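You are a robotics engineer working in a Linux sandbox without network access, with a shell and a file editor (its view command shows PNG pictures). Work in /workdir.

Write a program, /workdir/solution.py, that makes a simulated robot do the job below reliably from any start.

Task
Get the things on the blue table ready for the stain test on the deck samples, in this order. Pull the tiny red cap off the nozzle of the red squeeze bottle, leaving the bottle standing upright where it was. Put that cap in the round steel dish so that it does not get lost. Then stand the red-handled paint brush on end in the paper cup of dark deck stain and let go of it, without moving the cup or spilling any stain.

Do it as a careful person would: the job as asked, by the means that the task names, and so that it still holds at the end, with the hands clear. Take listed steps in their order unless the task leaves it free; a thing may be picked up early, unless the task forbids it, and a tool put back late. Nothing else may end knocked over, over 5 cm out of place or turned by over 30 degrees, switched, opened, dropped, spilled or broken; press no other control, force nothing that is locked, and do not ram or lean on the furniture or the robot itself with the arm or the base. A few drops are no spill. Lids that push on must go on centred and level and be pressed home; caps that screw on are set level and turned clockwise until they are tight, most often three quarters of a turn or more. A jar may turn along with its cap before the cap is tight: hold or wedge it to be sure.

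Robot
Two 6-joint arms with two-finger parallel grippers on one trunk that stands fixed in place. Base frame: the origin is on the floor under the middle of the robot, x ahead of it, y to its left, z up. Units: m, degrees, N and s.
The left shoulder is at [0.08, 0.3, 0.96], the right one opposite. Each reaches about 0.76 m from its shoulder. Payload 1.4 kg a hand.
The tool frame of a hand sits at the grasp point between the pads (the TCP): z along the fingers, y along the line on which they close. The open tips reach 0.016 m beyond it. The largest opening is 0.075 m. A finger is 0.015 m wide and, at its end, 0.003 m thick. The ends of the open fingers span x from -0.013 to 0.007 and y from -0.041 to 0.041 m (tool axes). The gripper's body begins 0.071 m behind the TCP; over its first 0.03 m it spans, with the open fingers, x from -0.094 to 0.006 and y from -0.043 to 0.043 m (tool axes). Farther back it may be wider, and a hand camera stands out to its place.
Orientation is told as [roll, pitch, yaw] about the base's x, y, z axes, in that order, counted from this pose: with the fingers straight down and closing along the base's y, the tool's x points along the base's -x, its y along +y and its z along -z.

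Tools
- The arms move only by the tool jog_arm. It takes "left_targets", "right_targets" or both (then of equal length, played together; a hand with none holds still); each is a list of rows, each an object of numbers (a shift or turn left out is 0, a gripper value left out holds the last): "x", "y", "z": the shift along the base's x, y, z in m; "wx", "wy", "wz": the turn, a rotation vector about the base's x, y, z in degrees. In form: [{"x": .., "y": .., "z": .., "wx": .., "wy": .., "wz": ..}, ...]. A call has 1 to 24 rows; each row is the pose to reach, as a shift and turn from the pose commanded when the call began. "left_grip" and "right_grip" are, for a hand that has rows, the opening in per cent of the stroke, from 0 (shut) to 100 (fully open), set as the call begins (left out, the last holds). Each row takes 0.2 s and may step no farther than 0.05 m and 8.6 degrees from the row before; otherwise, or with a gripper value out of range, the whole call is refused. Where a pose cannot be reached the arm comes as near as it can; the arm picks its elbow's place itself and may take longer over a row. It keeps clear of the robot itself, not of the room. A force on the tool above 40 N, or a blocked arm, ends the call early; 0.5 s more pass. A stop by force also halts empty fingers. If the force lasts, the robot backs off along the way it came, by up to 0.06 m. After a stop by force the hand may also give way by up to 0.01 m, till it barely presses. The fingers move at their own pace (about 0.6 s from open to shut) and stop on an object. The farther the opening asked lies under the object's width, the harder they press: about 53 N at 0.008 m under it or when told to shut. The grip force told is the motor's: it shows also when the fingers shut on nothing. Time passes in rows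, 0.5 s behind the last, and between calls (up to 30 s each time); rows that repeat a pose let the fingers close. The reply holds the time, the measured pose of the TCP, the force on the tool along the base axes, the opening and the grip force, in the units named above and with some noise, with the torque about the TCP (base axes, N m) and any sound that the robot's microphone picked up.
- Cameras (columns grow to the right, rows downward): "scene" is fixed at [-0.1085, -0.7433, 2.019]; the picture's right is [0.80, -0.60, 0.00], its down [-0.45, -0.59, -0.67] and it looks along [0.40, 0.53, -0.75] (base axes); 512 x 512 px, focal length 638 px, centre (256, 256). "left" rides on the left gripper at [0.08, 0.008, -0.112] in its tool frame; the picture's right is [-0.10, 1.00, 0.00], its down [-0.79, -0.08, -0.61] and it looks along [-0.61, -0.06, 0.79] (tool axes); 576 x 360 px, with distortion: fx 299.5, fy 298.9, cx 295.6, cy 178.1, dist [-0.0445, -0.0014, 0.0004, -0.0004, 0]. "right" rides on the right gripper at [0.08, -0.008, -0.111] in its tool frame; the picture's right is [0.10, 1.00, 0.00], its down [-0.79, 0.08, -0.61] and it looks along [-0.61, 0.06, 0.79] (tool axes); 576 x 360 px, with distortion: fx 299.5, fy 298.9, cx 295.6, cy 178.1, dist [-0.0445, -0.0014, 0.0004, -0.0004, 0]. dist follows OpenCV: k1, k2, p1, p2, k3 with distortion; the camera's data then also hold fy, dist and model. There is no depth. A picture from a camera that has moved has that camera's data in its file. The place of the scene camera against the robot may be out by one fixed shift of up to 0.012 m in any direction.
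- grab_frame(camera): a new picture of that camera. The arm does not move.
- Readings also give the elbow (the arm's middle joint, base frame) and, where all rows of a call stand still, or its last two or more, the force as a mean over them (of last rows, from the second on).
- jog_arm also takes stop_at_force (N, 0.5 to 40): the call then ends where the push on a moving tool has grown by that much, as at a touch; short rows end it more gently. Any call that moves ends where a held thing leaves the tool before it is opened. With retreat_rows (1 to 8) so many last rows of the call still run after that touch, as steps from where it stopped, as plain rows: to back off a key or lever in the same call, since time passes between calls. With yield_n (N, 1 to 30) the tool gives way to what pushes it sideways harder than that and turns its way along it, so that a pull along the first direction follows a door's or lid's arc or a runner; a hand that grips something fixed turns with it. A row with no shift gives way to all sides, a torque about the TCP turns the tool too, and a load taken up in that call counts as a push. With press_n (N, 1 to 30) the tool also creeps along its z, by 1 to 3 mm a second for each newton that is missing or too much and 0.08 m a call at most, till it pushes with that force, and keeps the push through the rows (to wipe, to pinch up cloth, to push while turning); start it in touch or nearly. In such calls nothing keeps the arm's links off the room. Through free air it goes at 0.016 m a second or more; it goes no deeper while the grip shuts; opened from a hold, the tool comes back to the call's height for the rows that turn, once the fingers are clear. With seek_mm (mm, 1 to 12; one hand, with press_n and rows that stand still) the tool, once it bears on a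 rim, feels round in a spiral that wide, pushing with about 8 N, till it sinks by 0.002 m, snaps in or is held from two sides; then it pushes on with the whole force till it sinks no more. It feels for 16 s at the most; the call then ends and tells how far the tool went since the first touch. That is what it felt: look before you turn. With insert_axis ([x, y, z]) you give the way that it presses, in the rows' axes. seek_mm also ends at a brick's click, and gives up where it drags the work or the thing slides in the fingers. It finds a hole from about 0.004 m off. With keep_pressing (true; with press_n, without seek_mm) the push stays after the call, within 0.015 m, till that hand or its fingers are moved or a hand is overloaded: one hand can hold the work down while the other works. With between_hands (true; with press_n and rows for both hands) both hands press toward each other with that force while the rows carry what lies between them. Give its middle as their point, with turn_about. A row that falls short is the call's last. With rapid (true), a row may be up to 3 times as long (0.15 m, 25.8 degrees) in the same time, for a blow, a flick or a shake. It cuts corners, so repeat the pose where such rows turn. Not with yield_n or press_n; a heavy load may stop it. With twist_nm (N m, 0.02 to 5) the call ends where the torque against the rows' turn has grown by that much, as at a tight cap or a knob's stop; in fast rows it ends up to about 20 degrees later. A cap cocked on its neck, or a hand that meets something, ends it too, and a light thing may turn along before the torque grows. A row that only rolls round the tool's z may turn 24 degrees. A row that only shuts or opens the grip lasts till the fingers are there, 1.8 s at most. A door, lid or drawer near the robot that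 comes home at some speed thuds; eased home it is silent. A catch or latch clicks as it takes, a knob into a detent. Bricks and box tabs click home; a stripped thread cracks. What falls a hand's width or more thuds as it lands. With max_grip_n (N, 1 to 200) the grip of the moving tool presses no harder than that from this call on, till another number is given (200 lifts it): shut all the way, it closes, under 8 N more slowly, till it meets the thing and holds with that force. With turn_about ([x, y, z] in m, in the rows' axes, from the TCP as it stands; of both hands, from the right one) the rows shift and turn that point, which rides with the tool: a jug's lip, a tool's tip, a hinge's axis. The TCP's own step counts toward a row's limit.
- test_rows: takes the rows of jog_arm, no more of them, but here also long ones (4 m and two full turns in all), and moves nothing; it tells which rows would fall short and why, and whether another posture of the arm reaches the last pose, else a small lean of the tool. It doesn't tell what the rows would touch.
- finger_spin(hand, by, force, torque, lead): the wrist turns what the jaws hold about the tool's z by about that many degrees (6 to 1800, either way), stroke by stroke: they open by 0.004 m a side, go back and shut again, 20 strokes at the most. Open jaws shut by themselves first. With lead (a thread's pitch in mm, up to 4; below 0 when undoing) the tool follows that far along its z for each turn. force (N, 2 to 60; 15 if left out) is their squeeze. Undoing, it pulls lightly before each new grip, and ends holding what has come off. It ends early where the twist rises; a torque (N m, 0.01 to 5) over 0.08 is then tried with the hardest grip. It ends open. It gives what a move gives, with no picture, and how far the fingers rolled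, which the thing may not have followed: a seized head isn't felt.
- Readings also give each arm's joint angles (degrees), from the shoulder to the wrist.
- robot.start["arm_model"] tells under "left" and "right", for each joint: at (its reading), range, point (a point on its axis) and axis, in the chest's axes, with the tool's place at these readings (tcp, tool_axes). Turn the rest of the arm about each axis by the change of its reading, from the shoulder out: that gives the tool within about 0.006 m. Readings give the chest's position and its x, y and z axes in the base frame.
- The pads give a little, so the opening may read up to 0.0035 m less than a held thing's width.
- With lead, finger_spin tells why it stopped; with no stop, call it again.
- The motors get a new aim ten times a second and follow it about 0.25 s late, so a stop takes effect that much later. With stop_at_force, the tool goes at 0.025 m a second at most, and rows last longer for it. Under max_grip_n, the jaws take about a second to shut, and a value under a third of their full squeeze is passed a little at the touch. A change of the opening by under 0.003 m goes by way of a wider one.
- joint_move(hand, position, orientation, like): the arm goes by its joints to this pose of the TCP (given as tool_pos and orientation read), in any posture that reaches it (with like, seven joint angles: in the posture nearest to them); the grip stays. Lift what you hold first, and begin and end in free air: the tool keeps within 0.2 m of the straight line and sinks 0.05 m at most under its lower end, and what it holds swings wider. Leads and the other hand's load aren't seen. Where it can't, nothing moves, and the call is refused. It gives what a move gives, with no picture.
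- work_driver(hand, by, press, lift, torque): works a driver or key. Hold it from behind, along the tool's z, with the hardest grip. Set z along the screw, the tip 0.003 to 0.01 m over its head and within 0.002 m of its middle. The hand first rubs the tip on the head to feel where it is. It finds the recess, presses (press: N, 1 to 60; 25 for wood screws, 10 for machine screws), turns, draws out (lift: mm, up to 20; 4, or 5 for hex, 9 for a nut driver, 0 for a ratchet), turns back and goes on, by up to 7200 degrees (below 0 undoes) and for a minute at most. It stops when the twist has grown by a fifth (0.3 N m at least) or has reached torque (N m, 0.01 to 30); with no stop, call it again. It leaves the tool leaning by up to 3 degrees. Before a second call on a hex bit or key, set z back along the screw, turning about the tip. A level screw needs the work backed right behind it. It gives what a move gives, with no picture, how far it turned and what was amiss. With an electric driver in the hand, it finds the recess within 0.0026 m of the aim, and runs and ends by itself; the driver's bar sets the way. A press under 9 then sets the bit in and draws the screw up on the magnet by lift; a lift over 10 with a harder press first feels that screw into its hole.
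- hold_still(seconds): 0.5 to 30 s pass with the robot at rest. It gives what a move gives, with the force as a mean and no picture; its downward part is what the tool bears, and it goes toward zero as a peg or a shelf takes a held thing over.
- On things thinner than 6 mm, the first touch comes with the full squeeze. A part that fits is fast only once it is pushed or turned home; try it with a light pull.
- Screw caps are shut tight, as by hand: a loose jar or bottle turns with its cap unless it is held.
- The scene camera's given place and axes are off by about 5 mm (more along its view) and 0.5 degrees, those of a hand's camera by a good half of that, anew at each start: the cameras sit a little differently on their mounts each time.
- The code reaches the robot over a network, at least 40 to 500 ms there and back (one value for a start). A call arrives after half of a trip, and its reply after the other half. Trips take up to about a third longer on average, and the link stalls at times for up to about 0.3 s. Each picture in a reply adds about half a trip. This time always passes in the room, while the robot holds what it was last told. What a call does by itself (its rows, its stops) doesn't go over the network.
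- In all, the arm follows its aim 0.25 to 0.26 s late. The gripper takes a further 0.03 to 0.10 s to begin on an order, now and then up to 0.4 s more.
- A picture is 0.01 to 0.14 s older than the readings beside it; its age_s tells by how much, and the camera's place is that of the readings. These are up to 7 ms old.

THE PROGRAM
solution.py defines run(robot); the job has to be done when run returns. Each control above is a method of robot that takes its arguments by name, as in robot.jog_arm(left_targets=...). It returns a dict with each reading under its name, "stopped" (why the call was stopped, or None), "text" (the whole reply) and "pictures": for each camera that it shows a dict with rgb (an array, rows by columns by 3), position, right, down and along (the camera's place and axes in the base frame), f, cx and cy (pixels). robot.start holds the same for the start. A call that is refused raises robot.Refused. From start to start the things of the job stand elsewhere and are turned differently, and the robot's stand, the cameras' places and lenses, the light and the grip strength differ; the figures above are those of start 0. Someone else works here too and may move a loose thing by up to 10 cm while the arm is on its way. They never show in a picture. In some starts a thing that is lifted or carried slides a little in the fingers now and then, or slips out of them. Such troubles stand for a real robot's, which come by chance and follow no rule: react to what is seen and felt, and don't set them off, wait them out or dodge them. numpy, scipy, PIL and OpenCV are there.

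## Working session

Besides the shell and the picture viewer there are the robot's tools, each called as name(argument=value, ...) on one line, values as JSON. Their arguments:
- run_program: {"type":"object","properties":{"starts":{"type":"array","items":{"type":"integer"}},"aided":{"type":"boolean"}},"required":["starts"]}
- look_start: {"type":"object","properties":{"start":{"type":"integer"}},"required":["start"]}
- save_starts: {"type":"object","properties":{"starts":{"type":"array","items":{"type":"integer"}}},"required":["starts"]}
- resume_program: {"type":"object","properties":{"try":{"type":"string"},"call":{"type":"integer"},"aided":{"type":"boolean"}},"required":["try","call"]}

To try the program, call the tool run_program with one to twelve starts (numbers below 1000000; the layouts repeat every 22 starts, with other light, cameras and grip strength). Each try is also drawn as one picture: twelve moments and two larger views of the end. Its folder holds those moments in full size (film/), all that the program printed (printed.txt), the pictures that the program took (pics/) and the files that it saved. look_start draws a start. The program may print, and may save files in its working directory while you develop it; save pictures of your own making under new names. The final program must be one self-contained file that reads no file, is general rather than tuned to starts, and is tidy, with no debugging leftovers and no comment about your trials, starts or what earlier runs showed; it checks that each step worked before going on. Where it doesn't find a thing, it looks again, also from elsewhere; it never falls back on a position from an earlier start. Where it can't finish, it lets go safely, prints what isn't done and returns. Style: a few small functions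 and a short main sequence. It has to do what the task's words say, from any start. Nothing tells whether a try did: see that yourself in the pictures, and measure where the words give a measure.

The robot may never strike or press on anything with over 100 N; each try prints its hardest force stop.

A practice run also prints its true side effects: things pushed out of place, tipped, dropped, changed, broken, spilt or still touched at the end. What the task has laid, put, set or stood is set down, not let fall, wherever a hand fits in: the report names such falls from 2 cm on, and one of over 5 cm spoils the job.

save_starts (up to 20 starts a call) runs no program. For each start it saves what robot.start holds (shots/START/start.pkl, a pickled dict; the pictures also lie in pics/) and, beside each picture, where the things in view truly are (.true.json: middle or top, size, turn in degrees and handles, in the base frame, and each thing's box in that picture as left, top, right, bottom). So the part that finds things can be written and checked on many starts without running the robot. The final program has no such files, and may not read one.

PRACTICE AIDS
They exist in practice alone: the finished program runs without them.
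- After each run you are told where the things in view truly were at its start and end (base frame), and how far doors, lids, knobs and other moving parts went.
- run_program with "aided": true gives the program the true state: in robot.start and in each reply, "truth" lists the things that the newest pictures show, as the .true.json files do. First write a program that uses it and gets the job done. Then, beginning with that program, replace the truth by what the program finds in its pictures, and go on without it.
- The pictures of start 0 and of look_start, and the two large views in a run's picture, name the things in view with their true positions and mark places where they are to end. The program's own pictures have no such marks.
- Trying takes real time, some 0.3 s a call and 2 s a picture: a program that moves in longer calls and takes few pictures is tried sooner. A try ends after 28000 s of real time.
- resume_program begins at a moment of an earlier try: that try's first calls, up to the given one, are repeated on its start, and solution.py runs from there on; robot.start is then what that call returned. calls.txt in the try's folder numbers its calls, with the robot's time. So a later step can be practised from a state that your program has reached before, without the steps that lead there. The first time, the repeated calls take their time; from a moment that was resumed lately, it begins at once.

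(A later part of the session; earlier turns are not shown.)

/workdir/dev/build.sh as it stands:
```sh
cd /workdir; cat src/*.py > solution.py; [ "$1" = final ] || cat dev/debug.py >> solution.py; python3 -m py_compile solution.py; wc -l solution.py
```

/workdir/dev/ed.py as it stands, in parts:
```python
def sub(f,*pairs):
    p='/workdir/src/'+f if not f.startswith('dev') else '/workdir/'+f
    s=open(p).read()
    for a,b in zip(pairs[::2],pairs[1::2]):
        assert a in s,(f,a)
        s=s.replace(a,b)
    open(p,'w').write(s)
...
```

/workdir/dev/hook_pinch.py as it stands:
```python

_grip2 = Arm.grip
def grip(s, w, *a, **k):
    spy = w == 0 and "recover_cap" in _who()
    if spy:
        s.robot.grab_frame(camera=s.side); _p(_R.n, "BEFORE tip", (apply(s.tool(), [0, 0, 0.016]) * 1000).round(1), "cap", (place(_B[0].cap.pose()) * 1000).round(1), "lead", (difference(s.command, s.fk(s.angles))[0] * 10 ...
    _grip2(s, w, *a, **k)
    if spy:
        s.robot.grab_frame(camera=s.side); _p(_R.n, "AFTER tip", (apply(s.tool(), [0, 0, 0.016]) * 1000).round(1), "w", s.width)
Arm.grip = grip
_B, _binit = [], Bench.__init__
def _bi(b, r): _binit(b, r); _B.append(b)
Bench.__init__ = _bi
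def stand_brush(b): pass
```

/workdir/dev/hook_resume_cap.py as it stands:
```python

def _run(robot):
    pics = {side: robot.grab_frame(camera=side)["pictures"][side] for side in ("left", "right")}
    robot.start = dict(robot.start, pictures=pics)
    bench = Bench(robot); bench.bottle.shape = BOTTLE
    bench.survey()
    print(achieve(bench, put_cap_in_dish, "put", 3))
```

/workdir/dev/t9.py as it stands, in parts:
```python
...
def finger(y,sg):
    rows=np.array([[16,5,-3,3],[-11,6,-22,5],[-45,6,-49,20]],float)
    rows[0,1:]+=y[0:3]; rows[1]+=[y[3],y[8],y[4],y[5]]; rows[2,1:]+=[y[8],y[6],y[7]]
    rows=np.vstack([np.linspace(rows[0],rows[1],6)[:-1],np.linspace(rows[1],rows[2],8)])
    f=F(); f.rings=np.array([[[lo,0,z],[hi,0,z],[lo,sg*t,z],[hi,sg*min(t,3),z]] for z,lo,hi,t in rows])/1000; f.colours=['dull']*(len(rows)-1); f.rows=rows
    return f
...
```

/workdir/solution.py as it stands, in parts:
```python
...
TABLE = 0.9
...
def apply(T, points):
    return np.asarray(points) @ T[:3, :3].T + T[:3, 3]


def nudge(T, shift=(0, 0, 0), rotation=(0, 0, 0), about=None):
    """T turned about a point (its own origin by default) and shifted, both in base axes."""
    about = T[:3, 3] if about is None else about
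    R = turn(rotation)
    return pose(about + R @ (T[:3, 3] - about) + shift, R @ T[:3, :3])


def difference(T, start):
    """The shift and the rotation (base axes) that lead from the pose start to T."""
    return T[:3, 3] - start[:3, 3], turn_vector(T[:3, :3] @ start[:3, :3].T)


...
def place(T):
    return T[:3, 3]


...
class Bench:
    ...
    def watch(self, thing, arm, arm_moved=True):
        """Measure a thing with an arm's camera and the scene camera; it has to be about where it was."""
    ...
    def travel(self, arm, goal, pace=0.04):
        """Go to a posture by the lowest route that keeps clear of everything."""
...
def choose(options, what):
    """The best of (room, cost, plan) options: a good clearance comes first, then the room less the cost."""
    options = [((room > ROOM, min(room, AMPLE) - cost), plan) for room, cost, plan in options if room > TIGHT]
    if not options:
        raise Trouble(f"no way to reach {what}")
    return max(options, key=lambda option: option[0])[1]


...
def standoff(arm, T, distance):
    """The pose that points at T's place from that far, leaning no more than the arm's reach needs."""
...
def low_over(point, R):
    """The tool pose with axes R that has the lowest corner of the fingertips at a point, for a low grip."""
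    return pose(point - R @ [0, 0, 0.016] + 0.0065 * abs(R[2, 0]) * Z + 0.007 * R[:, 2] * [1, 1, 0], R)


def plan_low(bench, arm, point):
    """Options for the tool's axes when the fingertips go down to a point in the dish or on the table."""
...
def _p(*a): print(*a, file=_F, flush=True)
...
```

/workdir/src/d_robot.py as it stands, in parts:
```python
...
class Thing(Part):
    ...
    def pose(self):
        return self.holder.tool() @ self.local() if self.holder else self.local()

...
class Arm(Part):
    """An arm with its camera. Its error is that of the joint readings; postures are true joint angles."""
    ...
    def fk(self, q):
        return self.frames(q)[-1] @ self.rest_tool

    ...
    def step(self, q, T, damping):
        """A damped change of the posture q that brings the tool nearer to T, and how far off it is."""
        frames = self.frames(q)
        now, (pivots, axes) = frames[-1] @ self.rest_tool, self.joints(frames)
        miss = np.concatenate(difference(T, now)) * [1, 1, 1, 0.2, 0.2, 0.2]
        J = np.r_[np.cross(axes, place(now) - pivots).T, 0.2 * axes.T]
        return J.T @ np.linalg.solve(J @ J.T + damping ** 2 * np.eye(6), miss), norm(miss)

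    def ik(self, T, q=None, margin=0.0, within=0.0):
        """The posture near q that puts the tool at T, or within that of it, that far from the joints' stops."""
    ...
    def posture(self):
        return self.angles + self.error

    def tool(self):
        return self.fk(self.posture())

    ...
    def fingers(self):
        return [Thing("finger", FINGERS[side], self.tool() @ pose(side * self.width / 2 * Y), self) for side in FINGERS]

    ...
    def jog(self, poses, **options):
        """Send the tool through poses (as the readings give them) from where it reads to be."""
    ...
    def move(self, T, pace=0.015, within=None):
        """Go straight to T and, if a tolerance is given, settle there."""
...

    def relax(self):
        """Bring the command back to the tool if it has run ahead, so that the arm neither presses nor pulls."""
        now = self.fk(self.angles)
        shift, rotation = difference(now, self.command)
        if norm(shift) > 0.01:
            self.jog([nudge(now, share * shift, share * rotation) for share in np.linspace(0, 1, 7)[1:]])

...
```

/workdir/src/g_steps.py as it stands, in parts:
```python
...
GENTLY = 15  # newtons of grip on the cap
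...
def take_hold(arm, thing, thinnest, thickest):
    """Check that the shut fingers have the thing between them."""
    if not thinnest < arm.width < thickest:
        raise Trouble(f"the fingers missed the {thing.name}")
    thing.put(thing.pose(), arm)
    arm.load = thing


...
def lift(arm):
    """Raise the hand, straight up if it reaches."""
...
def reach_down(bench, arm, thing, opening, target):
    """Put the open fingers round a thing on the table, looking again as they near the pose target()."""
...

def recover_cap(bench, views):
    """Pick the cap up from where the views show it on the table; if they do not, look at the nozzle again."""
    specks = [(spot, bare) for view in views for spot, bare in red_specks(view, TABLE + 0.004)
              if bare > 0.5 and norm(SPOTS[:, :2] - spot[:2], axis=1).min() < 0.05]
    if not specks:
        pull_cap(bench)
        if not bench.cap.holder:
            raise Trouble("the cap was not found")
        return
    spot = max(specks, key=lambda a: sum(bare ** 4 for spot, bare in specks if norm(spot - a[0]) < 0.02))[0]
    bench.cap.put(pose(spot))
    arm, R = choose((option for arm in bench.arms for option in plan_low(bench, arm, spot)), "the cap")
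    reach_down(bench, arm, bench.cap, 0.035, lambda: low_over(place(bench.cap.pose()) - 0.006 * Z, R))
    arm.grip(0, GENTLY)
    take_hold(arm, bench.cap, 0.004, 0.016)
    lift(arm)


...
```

```bash
cd /workdir && cut -c1-260 runs/057_start154/trace.txt | grep -v "calibrate" | head -90; ls runs/057_start154/pics | grep left.png | tr '\n' ' '
```

```text
21 survey/find ['bottle'] [[1.0]] d [[-0.7, 2.3, 0.0]]
21 survey/find ['dish'] [[1.0]] d [[0.1, 0.4, 0.0]]
21 survey/find ['cup'] [[1.0]] d [[-1.9, 1.8, 0.0]]
21 survey/find ['brush'] [[0.97]] d [[-0.1, 0.6, 0.0]]
21 survey ['bottle', 'dish', 'cup', 'brush'] [[1.0, 1.0, 1.0, 0.95], [0.32, 0.87, 0.21, 0.99], [0.71, 1.0, 0.8, 0.99], [1.0, 0.76, 0.83, 0.99], [0.97, 1.0, 0.8, 0.95], [0.23, 0.5, 0.83, 0.95], [0.79, 1.0, 0.78, 0.93]] d [[1.6, -13.3, 0.0], [4.5, -13.7, 0.0], [
22 put_cap_in_dish/require/refresh/locate ['bottle'] [[1.0]] d [[0.0, -0.1, 0.0]]
22 put_cap_in_dish/require/refresh/locate ['dish'] [[1.0]] d [[-0.4, -0.3, 0.0]]
22 put_cap_in_dish/require/refresh/locate ['cup'] [[1.0]] d [[-0.1, 0.1, 0.0]]
22 put_cap_in_dish/require/refresh/locate ['brush'] [[0.97]] d [[0.3, 0.1, 0.0]]
37 specks [([0.491, -0.0259, 0.917], 1.0)]
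37 specks [([0.472, -0.0089, 0.917], 1.0)]
37 specks [([0.4637, 0.0001, 0.917], 1.0)]
37 specks [([0.4696, -0.007, 0.917], 1.0)]
37 specks [([0.4703, -0.0281, 0.917], 1.0), ([1.2965, -0.4639, 0.917], 0.0), ([0.869, 0.1725, 0.917], 0.62)]
37 specks [([0.4679, -0.0354, 0.917], 1.0), ([0.8762, 0.1751, 0.917], 0.46)]
37 specks [([0.4671, -0.029, 0.917], 1.0)]
37 specks [([0.4856, -0.0193, 0.904], 1.0)]
37 specks [([0.4855, -0.0204, 0.904], 1.0)]
37 specks [([0.4796, -0.0144, 0.904], 1.0)]
37 specks [([0.4867, -0.0195, 0.904], 1.0)]
37 specks [([0.4838, -0.0181, 0.904], 1.0), ([1.3483, -0.4741, 0.904], 0.0)]
37 specks [([0.4839, -0.0225, 0.904], 1.0)]
37 specks [([0.4839, -0.0179, 0.904], 1.0)]
38 put_cap_in_dish/recover_cap/reach_down/grip left grip 0.035 0.0347 0.0
41 specks [([0.4932, -0.0264, 0.904], 1.0)]
42 put_cap_in_dish/recover_cap/reach_down left calls 1 miss [ 1.7 -1.4  2.7] [-0. -0.  0.] F [-10.8, 8.3, -3.5] t 173.3 w 0.0347
44 specks [([0.4982, -0.0285, 0.904], 1.0)]
49 put_cap_in_dish/recover_cap/reach_down left calls 5 miss [-1.5  0.4  5.3] [ 0.3  0.6 -0.1] F [-10.2, 7.2, 6.6] t 178.1 w 0.0347
51 specks [([0.4995, -0.0288, 0.904], 1.0)]
54 put_cap_in_dish/recover_cap/reach_down left calls 3 miss [-1.9  0.2 11.6] [ 0.3  0.9 -0.4] F [-11.0, 7.4, 17.6] t 181.8 w 0.0347
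55 BEFORE tip [500.  -30.6 912.5] cap [499.5 -28.8 904. ] lead [ 19.2  -4.9 -63.7] R [ 0.36 -0.28 -0.89]
56 put_cap_in_dish/recover_cap/grip left grip 0 0.0001 33.9
57 AFTER tip [507.9 -36.4 913. ] w 0.0001
57 TROUBLE put_cap_in_dish/recover_cap/take_hold the fingers missed the cap
58 stand_clear/grip left grip 0.045 0.0448 0.1
62 put_cap_in_dish/require/refresh/locate ['bottle'] [[1.0]] d [[0.0, -0.0, 0.0]]
62 put_cap_in_dish/require/refresh/locate ['dish'] [[1.0]] d [[0.0, -0.0, 0.0]]
62 put_cap_in_dish/require/refresh/locate ['cup'] [[1.0]] d [[0.0, -0.0, 0.0]]
62 put_cap_in_dish/require/refresh/locate ['brush'] [[0.96]] d [[0.0, -0.0, 0.0]]
77 specks [([0.491, -0.0259, 0.917], 1.0)]
77 specks [([0.4721, -0.0092, 0.917], 1.0)]
77 specks [([0.4638, 0.0004, 0.917], 1.0), ([1.5175, -0.9206, 0.917], 0.33)]
77 specks [([0.4707, -0.0078, 0.917], 1.0)]
77 specks [([0.4702, -0.0282, 0.917], 1.0)]
77 specks [([0.4683, -0.0355, 0.917], 1.0)]
77 specks [([0.4669, -0.0289, 0.917], 1.0)]
77 specks [([0.4856, -0.0193, 0.904], 1.0)]
77 specks [([0.4859, -0.0206, 0.904], 1.0)]
77 specks [([0.4796, -0.0141, 0.904], 1.0), ([1.5843, -0.9796, 0.904], 0.33)]
77 specks [([0.4879, -0.0204, 0.904], 1.0)]
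77 specks [([0.4837, -0.0182, 0.904], 1.0)]
77 specks [([0.4842, -0.0227, 0.904], 1.0)]
77 specks [([0.484, -0.0178, 0.904], 1.0)]
78 put_cap_in_dish/recover_cap/reach_down/grip left grip 0.035 0.0352 0.0
81 specks [([0.4932, -0.0263, 0.904], 1.0)]
82 put_cap_in_dish/recover_cap/reach_down left calls 1 miss [-1.4  1.6 -0.6] [0.2 0.3 0.1] F [-8.7, 6.4, -3.1] t 230.1 w 0.0352
84 specks [([0.4976, -0.0302, 0.904], 1.0)]
89 put_cap_in_dish/recover_cap/reach_down left calls 5 miss [ 1.8 -1.9  5.4] [-0.1 -0.2 -0.2] F [-5.7, 4.2, 6.2] t 235.0 w 0.0353
91 specks [([0.4973, -0.0303, 0.904], 1.0)]
94 put_cap_in_dish/recover_cap/reach_down left calls 3 miss [ 2.2 -1.  11.7] [-0.6 -0.6 -0.1] F [-9.5, 8.2, 13.8] t 238.6 w 0.0353
95 BEFORE tip [502.3 -33.5 912.9] cap [497.3 -30.3 904. ] lead [ -7.3   6.5 -61.7] R [ 0.38 -0.29 -0.88]
96 put_cap_in_dish/recover_cap/grip left grip 0 0.0006 5.8
97 AFTER tip [503.1 -37.  913.1] w 0.0006
97 TROUBLE put_cap_in_dish/recover_cap/take_hold the fingers missed the cap
98 stand_clear/grip left grip 0.045 0.0446 0.0
101 put_cap_in_dish/require/refresh/locate ['bottle'] [[1.0]] d [[-0.0, -0.0, 0.0]]
101 put_cap_in_dish/require/refresh/locate ['dish'] [[1.0]] d [[-0.0, 0.1, 0.0]]
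101 put_cap_in_dish/require/refresh/locate ['cup'] [[1.0]] d [[-0.0, 0.0, 0.0]]
101 put_cap_in_dish/require/refresh/locate ['brush'] [[0.95]] d [[-0.0, 0.0, 0.0]]
116 specks [([0.491, -0.0259, 0.917], 1.0)]
116 specks [([0.4722, -0.0084, 0.917], 1.0)]
116 specks [([0.4635, 0.0003, 0.917], 1.0)]
116 specks [([0.4703, -0.0082, 0.917], 1.0)]
116 specks [([0.4701, -0.028, 0.917], 1.0), ([0.8672, 0.171, 0.917], 0.71)]
116 specks [([0.4676, -0.036, 0.917], 1.0), ([0.8765, 0.1754, 0.917], 0.38)]
116 specks [([0.4675, -0.0287, 0.917], 1.0)]
116 specks [([0.4856, -0.0193, 0.904], 1.0)]
116 specks [([0.4859, -0.02, 0.904], 1.0), ([0.7311, 0.0359, 0.904], 0.58)]
116 specks [([0.4793, -0.0141, 0.904], 1.0)]
116 specks [([0.4875, -0.0209, 0.904], 1.0)]
116 specks [([0.4833, -0.0181, 0.904], 1.0)]
116 specks [([0.4837, -0.0231, 0.904], 1.0)]
116 specks [([0.4845, -0.0176, 0.904], 1.0)]
117 put_cap_in_dish/recover_cap/reach_down/grip left grip 0.035 0.0347 0.0
120 specks [([0.4931, -0.0258, 0.904], 1.0)]
121 put_cap_in_dish/recover_cap/reach_down left calls 1 miss [ 0.6  0.4 -0.1] [0.3 0.5 0.1] F [-9.0, 5.1, -2.7] t 286.4 w 0.0347
123 specks [([0.4993, -0.0278, 0.904], 1.0)]
128 put_cap_in_dish/recover_cap/reach_down left calls 5 miss [-0.2  0.2  5.2] [ 0.1  0.1 -0.3] F [-5.8, 4.3, 8.4] t 291.3 w 0.0347
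130 specks [([0.4988, -0.0284, 0.904], 1.0)]
133 put_cap_in_dish/recover_cap/reach_down left calls 3 miss [-0.4 -0.6 11.3] [-0.1  0.  -0.3] F [-5.8, 4.7, 20.2] t 294.9 w 0.0351
092_left.png 099_left.png 100_left.png 102_left.png 105_left.png 120_left.png 122_left.png 125_left.png 138_left.png 141_left.png 148_left.png 153_left.png 155_left.png 164_left.png 166_left.png 168_left.png 181_left.png 184_left.png 191_left.png 196_left.png 198_left.png 206_left.png 208_left.png 210_left.png 223_left.png 226_left.png 233_left.png 238_left.png 240_left.png 
```

```bash
cd /workdir && ls runs/057_start154/pics | grep left.png | tr '\n' ' ' >/dev/null; python3 - <<'E'
import cv2,numpy as np
t=[]
for d,k in [('055','052'),('055','054'),('055','061'),('057','148'),('057','153'),('057','155')]:
    im=cv2.imread(f'runs/{d}_start154/pics/{k}_left.png')[90:220,215:385].copy(); im=cv2.resize(im,None,fx=2.4,fy=2.4,interpolation=cv2.INTER_CUBIC); cv2.putText(im,d+' '+k,(3,16),0,.6,(0,255,255),2); t.append(im)
cv2.imwrite('dev/s.png',np.vstack([np.hstack(t[i:i+3]) for i in range(0,6,3)]))
E
```

```text
(no output)
```

View /workdir/dev/s.png

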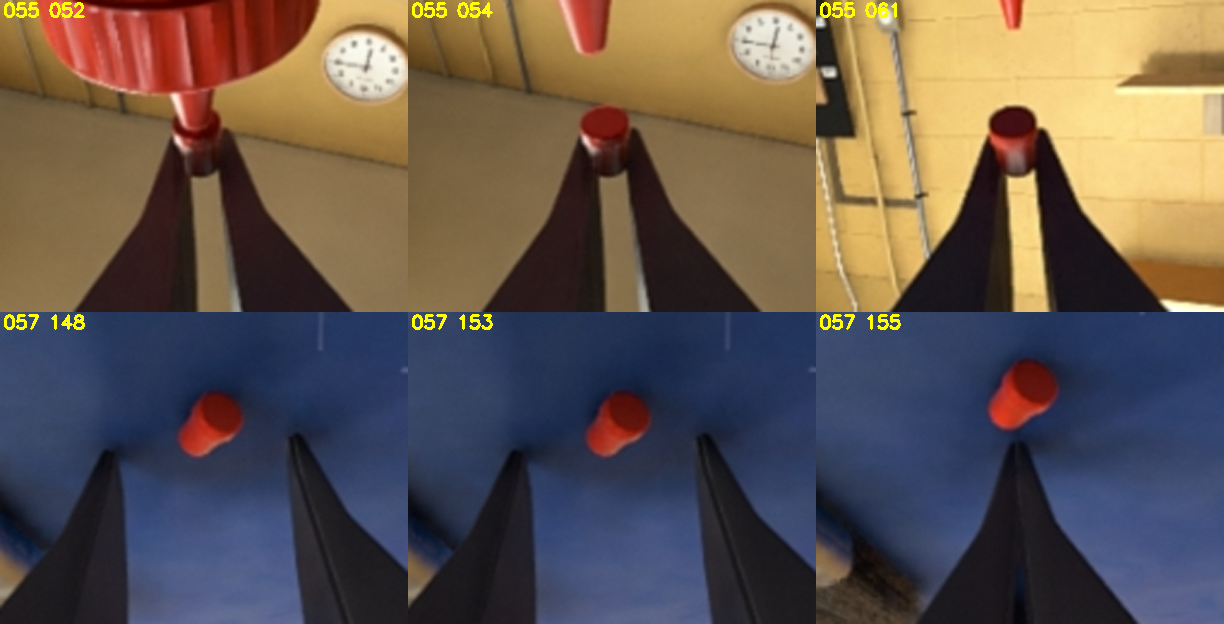

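```bash
cd /workdir && cp -r src /tmp/src_055 && python3 - <<'E'
import sys; sys.path.insert(0,'dev')
from ed import *
sub('d_robot.py','''    def relax(self):''','''    def feel_table(self):
        """Set the fingertips lightly on the table, and correct the arm's error by the height at which they stop."""
        self.jog([self.fk(self.angles)] * 20, press_n=2)
        self.command = self.fk(self.angles)
        lowest = min(apply(finger.pose(), finger.shape.rings)[..., 2].min() for finger in self.fingers())
        self.error = self.error + self.step(self.posture(), nudge(self.tool(), (TABLE - lowest) * Z), 0.01)[0]

    def relax(self):''')
sub('g_steps.py','''def recover_cap(bench, views):''','''def pick_cap(bench, arm, R):
    """Take the cap from the table, whose height has to be felt before one picture can tell where the cap lies."""

    def target(back):
        return standoff(arm, low_over(place(bench.cap.pose()) - 0.004 * Z, R), back)

    arm.grip(0.035)
    bench.travel(arm, arm.ik(target(0.11)))
    bench.watch(bench.cap, arm)
    for back in (0.035, 0.01, 0.01, 0.01):
        arm.move(target(back), within=0.002)
        bench.watch(bench.cap, arm)
        arm.feel_table()
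        bench.watch(bench.cap, arm)
        if (np.abs(apply(inv(arm.tool()), place(target(0)))) < 0.004).all():
            break
    arm.grip(0, GENTLY)
    take_hold(arm, bench.cap, 0.004, 0.016)
    lift(arm)


def recover_cap(bench, views):''',
'''    arm, R = choose((option for arm in bench.arms for option in plan_low(bench, arm, spot)), "the cap")
    reach_down(bench, arm, bench.cap, 0.035, lambda: low_over(place(bench.cap.pose()) - 0.006 * Z, R))
    arm.grip(0, GENTLY)
    take_hold(arm, bench.cap, 0.004, 0.016)
    lift(arm)
''','''    pick_cap(bench, *choose((option for arm in bench.arms for option in plan_low(bench, arm, spot)), "the cap"))
''')
E
cat >> dev/hook_pinch.py <<'E'
_ft = Arm.feel_table
def feel_table(s):
    T, A = s.tool(), s.fk(s.angles); _ft(s)
    _p(_R.n, "FEEL went", (difference(s.fk(s.angles), A)[0] * 1000).round(1), "net", (difference(s.tool(), T)[0] * 1000).round(1), "F", _R.last[s.side + "_force"], "tip", (apply(s.tool(), [0, 0, 0.016]) * 1000).round(1), _R.last["text"][-300:].replace("\n", " | ") if not _B[1:] else ""); _B.append(0)
Arm.feel_table = feel_table
E
sh dev/build.sh; cat dev/hook_pinch.py dev/hook_resume_cap.py >> solution.py
```

```text
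1292 solution.py
```

resume_program(try="055_start154", call=73)

```text
start 154: the program ran to its end; ended at 211 s after 70 calls; force stops 0; side effects: none; picture: runs/058_start154/film.png
truly, at the start (base frame, m): red squeeze bottle middle [0.727, 0.015, 1.006], turned -180.0 degrees; nozzle cap middle [0.727, 0.015, 1.119], turned -180.0 degrees; steel parts dish middle [0.454, 0.183, 0.921], turned 121.0 degrees; paint brush middle [0.442, -0.085, 0.908], turned -28.0 degrees; stain cup top [0.634, -0.24, 0.905], turned 45.0 degrees
truly, at the end (base frame, m): red squeeze bottle middle [0.727, 0.015, 1.006], turned 180.0 degrees; nozzle cap middle [0.454, 0.183, 0.918], turned -111.0 degrees; steel parts dish middle [0.454, 0.183, 0.921], turned 121.0 degrees; paint brush middle [0.442, -0.085, 0.908], turned -28.0 degrees; stain cup top [0.634, -0.24, 0.905], turned 45.0 degrees
True
```

```bash
cd /workdir && cut -c1-460 runs/058_start154/trace.txt | sed -n '24,90p'
```

```text
37 specks [([0.4822, -0.0239, 0.904], 1.0)]
37 specks [([0.4846, -0.0193, 0.904], 1.0)]
38 put_cap_in_dish/recover_cap/pick_cap/grip left grip 0.035 0.035 0.0
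41 specks [([0.4941, -0.0259, 0.904], 1.0)]
42 put_cap_in_dish/recover_cap/pick_cap left calls 1 miss [-0.   1.1  0.6] [0.3 0.2 0.1] F [-6.5, 4.4, -2.9] t 174.1 w 0.035
44 specks [([0.4997, -0.0278, 0.904], 1.0)]
45 FEEL went [ 12.3  -7.2 -20.8] net [ 12.6  -7.4 -32.1] F [-6.9, 6.2, 4.6] tip [494.2 -24.2 902.7] grip_force: 0.0 | right_joint angles: [-40.1, -40.5, 0.0, 91.1, 59.1, 88.9, 1.0] | right_elbow: [-0.0558, -0.2034, 1.1593] | left joints allow a turn about the tool's z of: [120.0, -120.0] | chest position: [-0.0002, 0.0002, 0.96] | chest axes: [[1.0, 0.0, 0.0002], [0.0, 1.0, -0.0001], [-0.0002, 0.0001, 1.0]]
47 specks [([0.4856, -0.0171, 0.904], 0.96)]
50 put_cap_in_dish/recover_cap/pick_cap left calls 3 miss [ 1.5 -0.3 -8.2] [0.2 0.2 0. ] F [5.2, -3.9, 1.1] t 182.3 w 0.035
52 specks [([0.4855, -0.0163, 0.904], 1.0)]
53 FEEL went [ 1.6 -0.3 -1.6] net [ 1.7 -0.4 -1.2] F [-5.4, 2.6, 5.3] tip [485.6 -16.7 902.7] 
55 specks [([0.4846, -0.0161, 0.904], 1.0)]
56 BEFORE tip [484.  -17.  903.2] cap [484.6 -16.1 904. ] lead [ 1.5  0.3 -0.5] R [ 0.37 -0.28 -0.88]
57 put_cap_in_dish/recover_cap/pick_cap/grip left grip 0 0.007 41.9
58 AFTER tip [487.9 -20.  902.8] w 0.007
62 put_cap_in_dish/watch/locate ['dish'] [[0.97], [1.0]] d [[0.1, -0.0, 0.0]] [ 0.4 -2.7  3.8 -4.  -0.4 -2.3]
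64 put_cap_in_dish/set_down left calls 2 miss [ 0.   0.7 -0. ] [0.3 0.3 0.2] F [-0.3, -0.8, 2.2] t 201.5 w 0.0074
65 put_cap_in_dish/set_down left calls 1 miss [-0.7  0.  -3.2] [-0.1  0.1 -0.2] F [-3.5, 0.6, -0.6] t 202.7 w 0.0074
65 put_cap_in_dish/set_down/let_go relax lead [ 1.1 -1.5 -5.9] [-0.1  0.7 -0.1] moved [0. 0. 0.]
66 put_cap_in_dish/set_down/let_go/grip left grip 0.04 0.0404 0.1
67 put_cap_in_dish left calls 1 miss [ -0.7  -0.3 -10.4] [ 0.3  1.3 -0.2] F [-1.2, 0.1, -4.5] t 206.7 w 0.0404
69 put_cap_in_dish/watch/locate ['dish'] [[1.0], [1.0]] d [[-0.2, -0.0, 0.0]] [ 0.3 -2.7  3.7 -4.  -0.4 -2.3]
69 specks [([0.4572, 0.1813, 0.917], 0.0)]
```

```bash
cd /workdir && head -10 dev/hook_drop.py > dev/hook_drop2.py && sh dev/build.sh; cat dev/hook_pinch.py dev/hook_drop2.py >> solution.py; tail -12 solution.py
```

```text
1292 solution.py
    _p(_R.n, "FEEL went", (difference(s.fk(s.angles), A)[0] * 1000).round(1), "net", (difference(s.tool(), T)[0] * 1000).round(1), "F", _R.last[s.side + "_force"], "tip", (apply(s.tool(), [0, 0, 0.016]) * 1000).round(1), _R.last["text"][-300:].replace("\n", " | ") if not _B[1:] else ""); _B.append(0)
Arm.feel_table = feel_table

_jog, _dropped = Arm.jog, []
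def jog(s, poses, **k):
    who = _who()
    if s.load and s.load.name == "cap" and who.startswith("put_cap_in_dish/travel") and not _dropped:
        _dropped.append(1)
        for g in (30, 0): s.read(s.robot.jog_arm(**{s.side + "_targets": [{}] * 4, s.side + "_grip": g}))
        print("practice drop at", place(s.tool()).round(3))
        return _jog(s, [s.fk(s.angles)])
    return _jog(s, poses, **k)
```

run_program(starts=[0,3,5,6,8,10,12,14,16,18,20,21], aided=true)

```text
start 0: the program ran to its end; ended at 113 s after 76 calls; force stops 0; side effects: none; picture: runs/059_start0/film.png
truly, at the start (base frame, m): red squeeze bottle middle [0.727, 0.015, 1.006], turned -180.0 degrees; steel parts dish middle [0.454, 0.183, 0.921], turned 121.0 degrees; paint brush middle [0.442, -0.085, 0.908], turned -28.0 degrees; stain cup top [0.634, -0.24, 0.905], turned 45.0 degrees
truly, at the end (base frame, m): red squeeze bottle middle [0.727, 0.015, 1.006], turned 180.0 degrees; nozzle cap middle [0.449, 0.186, 0.918], turned -90.0 degrees; steel parts dish middle [0.454, 0.183, 0.921], turned 121.0 degrees; paint brush middle [0.442, -0.085, 0.908], turned -28.0 degrees; stain cup top [0.634, -0.24, 0.905], turned 45.0 degrees
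truly, parts that move: drill direction switch slides from 0 (shut) to 6 (open) mm: 0 at the start, 0 to 0 on the way, 0 at the end; drill clutch ring turns from 0 (shut) to 330 (open) degrees: 210 at the start, 210 to 210 on the way, 210 at the end; drill trigger slides from 0 (shut) to 8 (open) mm: -0 at the start, -0 to -0 on the way, -0 at the end; drill chuck turns from 0 (shut) to 360 (open) degrees: 0 at the start, 0 to 0 on the way, 0 at the end
All done.

start 3: the program ran to its end; ended at 97 s after 58 calls; force stops 0; side effects: none; picture: runs/059_start3/film.png
truly, at the start (base frame, m): red squeeze bottle middle [0.665, 0.147, 1.006], turned -76.0 degrees; steel parts dish middle [0.512, 0.15, 0.921], turned -69.0 degrees; paint brush middle [0.403, -0.072, 0.908], turned -114.0 degrees; stain cup top [0.552, -0.142, 0.905], turned 77.0 degrees
truly, at the end (base frame, m): red squeeze bottle middle [0.665, 0.147, 1.006], turned -76.0 degrees; nozzle cap middle [0.528, 0.143, 0.918], turned -110.0 degrees; steel parts dish middle [0.512, 0.15, 0.921], turned -69.0 degrees; paint brush middle [0.403, -0.072, 0.908], turned -114.0 degrees; stain cup top [0.552, -0.142, 0.905], turned 77.0 degrees
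truly, parts that move: drill clutch ring turns from 0 (shut) to 330 (open) degrees: 210 at the start, 210 to 210 on the way, 210 at the end; drill chuck turns from 0 (shut) to 360 (open) degrees: 0 at the start, 0 to 0 on the way, 0 at the end; drill direction switch slides from 0 (shut) to 6 (open) mm: 0 at the start, 0 to 0 on the way, 0 at the end; drill trigger slides from 0 (shut) to 8 (open) mm: -0 at the start, -0 to -0 on the way, -0 at the end
All done.

start 5: the program ran to its end; ended at 85 s after 56 calls; force stops 0; side effects: none; picture: runs/059_start5/film.png
truly, at the start (base frame, m): red squeeze bottle middle [0.604, -0.018, 1.006], turned -77.0 degrees; nozzle cap middle [0.604, -0.018, 1.119], turned -77.0 degrees; steel parts dish middle [0.44, 0.014, 0.921], turned -155.0 degrees; paint brush middle [0.495, -0.246, 0.908], turned -138.0 degrees; stain cup top [0.526, -0.417, 0.905], turned -127.0 degrees; cup of deck stain middle [0.526, -0.417, 0.956], turned -127.0 degrees
truly, at the end (base frame, m): red squeeze bottle middle [0.604, -0.018, 1.006], turned -77.0 degrees; nozzle cap middle [0.46, 0.001, 0.918], turned -133.0 degrees; steel parts dish middle [0.44, 0.014, 0.921], turned -155.0 degrees; paint brush middle [0.495, -0.246, 0.908], turned -138.0 degrees; stain cup top [0.526, -0.417, 0.905], turned -127.0 degrees; cup of deck stain middle [0.526, -0.417, 0.956], turned -127.0 degrees
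truly, parts that move: drill clutch ring turns from 0 (shut) to 330 (open) degrees: 210 at the start, 210 to 210 on the way, 210 at the end; drill chuck turns from 0 (shut) to 360 (open) degrees: 0 at the start, 0 to 0 on the way, 0 at the end; drill direction switch slides from 0 (shut) to 6 (open) mm: 0 at the start, 0 to 0 on the way, 0 at the end; drill trigger slides from 0 (shut) to 8 (open) mm: -0 at the start, -0 to -0 on the way, -0 at the end
All done.

start 6: the program ran to its end; ended at 87 s after 59 calls; force stops 0; side effects: none; picture: runs/059_start6/film.png
truly, at the start (base frame, m): red squeeze bottle middle [0.747, -0.036, 1.006], turned -109.0 degrees; nozzle cap middle [0.747, -0.036, 1.119], turned -109.0 degrees; steel parts dish middle [0.471, 0.036, 0.921], turned -150.0 degrees; paint brush middle [0.431, -0.15, 0.908], turned -159.0 degrees; stain cup top [0.564, -0.356, 0.905], turned -120.0 degrees; cup of deck stain middle [0.564, -0.356, 0.956], turned -120.0 degrees
truly, at the end (base frame, m): red squeeze bottle middle [0.747, -0.036, 1.006], turned -109.0 degrees; steel parts dish middle [0.471, 0.036, 0.921], turned -150.0 degrees; paint brush middle [0.431, -0.15, 0.908], turned -159.0 degrees; stain cup top [0.564, -0.356, 0.905], turned -120.0 degrees
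truly, parts that move: drill direction switch slides from 0 (shut) to 6 (open) mm: 0 at the start, 0 to 0 on the way, 0 at the end; drill trigger slides from 0 (shut) to 8 (open) mm: -0 at the start, -0 to -0 on the way, -0 at the end; drill clutch ring turns from 0 (shut) to 330 (open) degrees: 210 at the start, 210 to 210 on the way, 210 at the end; drill chuck turns from 0 (shut) to 360 (open) degrees: 0 at the start, 0 to 0 on the way, 0 at the end
All done.

start 8: the program ran to its end; ended at 89 s after 62 calls; force stops 0; side effects: none; picture: runs/059_start8/film.png
truly, at the start (base frame, m): red squeeze bottle middle [0.679, 0.071, 1.006], turned -134.0 degrees; nozzle cap middle [0.679, 0.071, 1.119], turned -134.0 degrees; steel parts dish middle [0.433, 0.167, 0.921], turned -10.0 degrees; paint brush middle [0.494, -0.077, 0.908], turned -151.0 degrees; cup of deck stain middle [0.56, -0.338, 0.956], turned 126.0 degrees
truly, at the end (base frame, m): red squeeze bottle middle [0.679, 0.071, 1.006], turned -134.0 degrees; nozzle cap middle [0.448, 0.163, 0.918], turned -106.0 degrees; steel parts dish middle [0.433, 0.167, 0.921], turned -10.0 degrees; paint brush middle [0.494, -0.077, 0.908], turned -151.0 degrees; stain cup top [0.56, -0.338, 0.905], turned 126.0 degrees
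truly, parts that move: drill chuck turns from 0 (shut) to 360 (open) degrees: 0 at the start, 0 to 0 on the way, 0 at the end; drill clutch ring turns from 0 (shut) to 330 (open) degrees: 210 at the start, 210 to 210 on the way, 210 at the end; drill direction switch slides from 0 (shut) to 6 (open) mm: 0 at the start, 0 to 0 on the way, 0 at the end; drill trigger slides from 0 (shut) to 8 (open) mm: -0 at the start, -0 to -0 on the way, -0 at the end
All done.

start 10: the program ran to its end; ended at 109 s after 59 calls; force stops 0; side effects: none; picture: runs/059_start10/film.png
truly, at the start (base frame, m): red squeeze bottle middle [0.704, 0.296, 1.006], turned -103.0 degrees; nozzle cap middle [0.704, 0.296, 1.119], turned -103.0 degrees; steel parts dish middle [0.525, 0.231, 0.921], turned 172.0 degrees; paint brush middle [0.377, -0.138, 0.908], turned 105.0 degrees; stain cup top [0.578, -0.197, 0.905], turned -7.0 degrees; cup of deck stain middle [0.578, -0.197, 0.956], turned -7.0 degrees
truly, at the end (base frame, m): red squeeze bottle middle [0.704, 0.296, 1.006], turned -103.0 degrees; nozzle cap middle [0.522, 0.232, 0.918], turned -98.0 degrees; steel parts dish middle [0.525, 0.231, 0.921], turned 172.0 degrees; paint brush middle [0.377, -0.138, 0.908], turned 105.0 degrees; stain cup top [0.578, -0.197, 0.905], turned -7.0 degrees
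truly, parts that move: drill chuck turns from 0 (shut) to 360 (open) degrees: 0 at the start, 0 to 0 on the way, 0 at the end; drill clutch ring turns from 0 (shut) to 330 (open) degrees: 210 at the start, 210 to 210 on the way, 210 at the end; drill direction switch slides from 0 (shut) to 6 (open) mm: 0 at the start, 0 to 0 on the way, 0 at the end; drill trigger slides from 0 (shut) to 8 (open) mm: -0 at the start, -0 to -0 on the way, -0 at the end
All done.

start 12: the program ran to its end; ended at 81 s after 56 calls; force stops 0; side effects: none; picture: runs/059_start12/film.png
truly, at the start (base frame, m): red squeeze bottle middle [0.654, 0.133, 1.006], turned -92.0 degrees; steel parts dish middle [0.455, 0.199, 0.921], turned -87.0 degrees; paint brush middle [0.43, -0.055, 0.908], turned 110.0 degrees; cup of deck stain middle [0.686, -0.322, 0.956], turned -122.0 degrees
truly, at the end (base frame, m): red squeeze bottle middle [0.654, 0.133, 1.006], turned -92.0 degrees; nozzle cap middle [0.473, 0.195, 0.918], turned -107.0 degrees; steel parts dish middle [0.455, 0.199, 0.921], turned -87.0 degrees; paint brush middle [0.43, -0.055, 0.908], turned 110.0 degrees; stain cup top [0.686, -0.322, 0.905], turned -122.0 degrees
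truly, parts that move: drill chuck turns from 0 (shut) to 360 (open) degrees: 0 at the start, 0 to 0 on the way, 0 at the end; drill clutch ring turns from 0 (shut) to 330 (open) degrees: 210 at the start, 210 to 210 on the way, 210 at the end; drill direction switch slides from 0 (shut) to 6 (open) mm: 0 at the start, 0 to 0 on the way, 0 at the end; drill trigger slides from 0 (shut) to 8 (open) mm: -0 at the start, -0 to -0 on the way, -0 at the end
All done.

start 14: the program ran to its end; ended at 105 s after 59 calls; force stops 0; side effects: none; picture: runs/059_start14/film.png
truly, at the start (base frame, m): red squeeze bottle middle [0.652, -0.12, 1.006], turned 26.0 degrees; steel parts dish middle [0.417, 0.129, 0.921], turned -141.0 degrees; paint brush middle [0.512, -0.285, 0.908], turned 24.0 degrees; cup of deck stain middle [0.582, -0.429, 0.956], turned -145.0 degrees
truly, at the end (base frame, m): red squeeze bottle middle [0.652, -0.12, 1.006], turned 26.0 degrees; nozzle cap middle [0.418, 0.129, 0.918], turned 170.0 degrees; steel parts dish middle [0.417, 0.129, 0.921], turned -141.0 degrees; paint brush middle [0.512, -0.285, 0.908], turned 24.0 degrees; stain cup top [0.582, -0.429, 0.905], turned -145.0 degrees
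truly, parts that move: drill direction switch slides from 0 (shut) to 6 (open) mm: 0 at the start, 0 to 0 on the way, 0 at the end; drill trigger slides from 0 (shut) to 8 (open) mm: -0 at the start, -0 to -0 on the way, -0 at the end; drill clutch ring turns from 0 (shut) to 330 (open) degrees: 210 at the start, 210 to 210 on the way, 210 at the end; drill chuck turns from 0 (shut) to 360 (open) degrees: 0 at the start, 0 to 0 on the way, 0 at the end
All done.

start 16: the program ran to its end; ended at 80 s after 59 calls; force stops 0; side effects: none; picture: runs/059_start16/film.png
truly, at the start (base frame, m): red squeeze bottle middle [0.571, -0.044, 1.006], turned 48.0 degrees; nozzle cap middle [0.571, -0.044, 1.119], turned 48.0 degrees; steel parts dish middle [0.372, 0.109, 0.921], turned -35.0 degrees; paint brush middle [0.362, -0.164, 0.908], turned -86.0 degrees; cup of deck stain middle [0.492, -0.307, 0.956], turned -48.0 degrees
truly, at the end (base frame, m): red squeeze bottle middle [0.571, -0.044, 1.006], turned 48.0 degrees; nozzle cap middle [0.396, 0.097, 0.918], turned 61.0 degrees; steel parts dish middle [0.372, 0.109, 0.921], turned -35.0 degrees; paint brush middle [0.362, -0.164, 0.908], turned -86.0 degrees; stain cup top [0.492, -0.307, 0.905], turned -48.0 degrees; cup of deck stain middle [0.492, -0.307, 0.956], turned -48.0 degrees
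truly, parts that move: drill direction switch slides from 0 (shut) to 6 (open) mm: 0 at the start, 0 to 0 on the way, 0 at the end; drill clutch ring turns from 0 (shut) to 330 (open) degrees: 210 at the start, 210 to 210 on the way, 210 at the end; drill chuck turns from 0 (shut) to 360 (open) degrees: 0 at the start, 0 to 0 on the way, 0 at the end; drill trigger slides from 0 (shut) to 8 (open) mm: -0 at the start, -0 to -0 on the way, -0 at the end
All done.

start 18: the program ran to its end; ended at 81 s after 59 calls; force stops 0; side effects: none; picture: runs/059_start18/film.png
truly, at the start (base frame, m): red squeeze bottle middle [0.659, 0.111, 1.006], turned -74.0 degrees; nozzle cap middle [0.659, 0.111, 1.119], turned -74.0 degrees; steel parts dish middle [0.364, 0.124, 0.921], turned 97.0 degrees; paint brush middle [0.426, -0.161, 0.908], turned -163.0 degrees; stain cup top [0.641, -0.239, 0.905], turned 68.0 degrees
truly, at the end (base frame, m): red squeeze bottle middle [0.659, 0.111, 1.006], turned -74.0 degrees; nozzle cap middle [0.394, 0.11, 0.918], turned -118.0 degrees; steel parts dish middle [0.364, 0.124, 0.921], turned 97.0 degrees; paint brush middle [0.426, -0.161, 0.908], turned -163.0 degrees
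truly, parts that move: drill chuck turns from 0 (shut) to 360 (open) degrees: 0 at the start, 0 to 0 on the way, 0 at the end; drill clutch ring turns from 0 (shut) to 330 (open) degrees: 210 at the start, 210 to 210 on the way, 210 at the end; drill direction switch slides from 0 (shut) to 6 (open) mm: 0 at the start, 0 to 0 on the way, 0 at the end; drill trigger slides from 0 (shut) to 8 (open) mm: -0 at the start, -0 to -0 on the way, -0 at the end
All done.

start 20: the program ran to its end; ended at 93 s after 59 calls; force stops 0; side effects: none; picture: runs/059_start20/film.png
truly, at the start (base frame, m): red squeeze bottle middle [0.672, 0.127, 1.006], turned -27.0 degrees; nozzle cap middle [0.672, 0.127, 1.119], turned -27.0 degrees; steel parts dish middle [0.521, 0.153, 0.921], turned -101.0 degrees; paint brush middle [0.468, -0.027, 0.908], turned 176.0 degrees; stain cup top [0.542, -0.187, 0.905], turned 88.0 degrees; cup of deck stain middle [0.542, -0.187, 0.956], turned 88.0 degrees
truly, at the end (base frame, m): red squeeze bottle middle [0.672, 0.127, 1.006], turned -27.0 degrees; nozzle cap middle [0.526, 0.149, 0.92], turned 174.0 degrees; steel parts dish middle [0.521, 0.153, 0.921], turned -101.0 degrees; paint brush middle [0.468, -0.027, 0.908], turned 176.0 degrees; stain cup top [0.542, -0.187, 0.905], turned 88.0 degrees
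truly, parts that move: drill clutch ring turns from 0 (shut) to 330 (open) degrees: 210 at the start, 210 to 210 on the way, 210 at the end; drill direction switch slides from 0 (shut) to 6 (open) mm: 0 at the start, 0 to 0 on the way, 0 at the end; drill trigger slides from 0 (shut) to 8 (open) mm: -0 at the start, -0 to -0 on the way, -0 at the end; drill chuck turns from 0 (shut) to 360 (open) degrees: 0 at the start, 0 to 0 on the way, 0 at the end
All done.

start 21: the program ran to its end; ended at 85 s after 60 calls; force stops 0; side effects: none; picture: runs/059_start21/film.png
truly, at the start (base frame, m): red squeeze bottle middle [0.698, 0.02, 1.006], turned 78.0 degrees; nozzle cap middle [0.698, 0.02, 1.119], turned 78.0 degrees; steel parts dish middle [0.531, 0.13, 0.921], turned 150.0 degrees; paint brush middle [0.353, -0.2, 0.908], turned -82.0 degrees; stain cup top [0.522, -0.065, 0.905], turned 91.0 degrees; cup of deck stain middle [0.522, -0.065, 0.956], turned 91.0 degrees
truly, at the end (base frame, m): red squeeze bottle middle [0.698, 0.02, 1.006], turned 78.0 degrees; nozzle cap middle [0.539, 0.128, 0.92], turned 58.0 degrees; steel parts dish middle [0.531, 0.13, 0.921], turned 150.0 degrees; paint brush middle [0.353, -0.2, 0.908], turned -82.0 degrees; stain cup top [0.522, -0.065, 0.905], turned 91.0 degrees
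truly, parts that move: drill direction switch slides from 0 (shut) to 6 (open) mm: 0 at the start, 0 to 0 on the way, 0 at the end; drill clutch ring turns from 0 (shut) to 330 (open) degrees: 210 at the start, 210 to 210 on the way, 210 at the end; drill trigger slides from 0 (shut) to 8 (open) mm: -0 at the start, -0 to -0 on the way, -0 at the end; drill chuck turns from 0 (shut) to 360 (open) degrees: 0 at the start, 0 to 0 on the way, 0 at the end
All done.
```

```bash
cd /workdir && head -11 dev/hook_drop.py > dev/hook_drop2.py && sh dev/build.sh; cat dev/hook_pinch.py dev/hook_drop2.py >> solution.py; tail -2 solution.py
```

```text
1292 solution.py
    return _jog(s, poses, **k)
Arm.jog = jog
```

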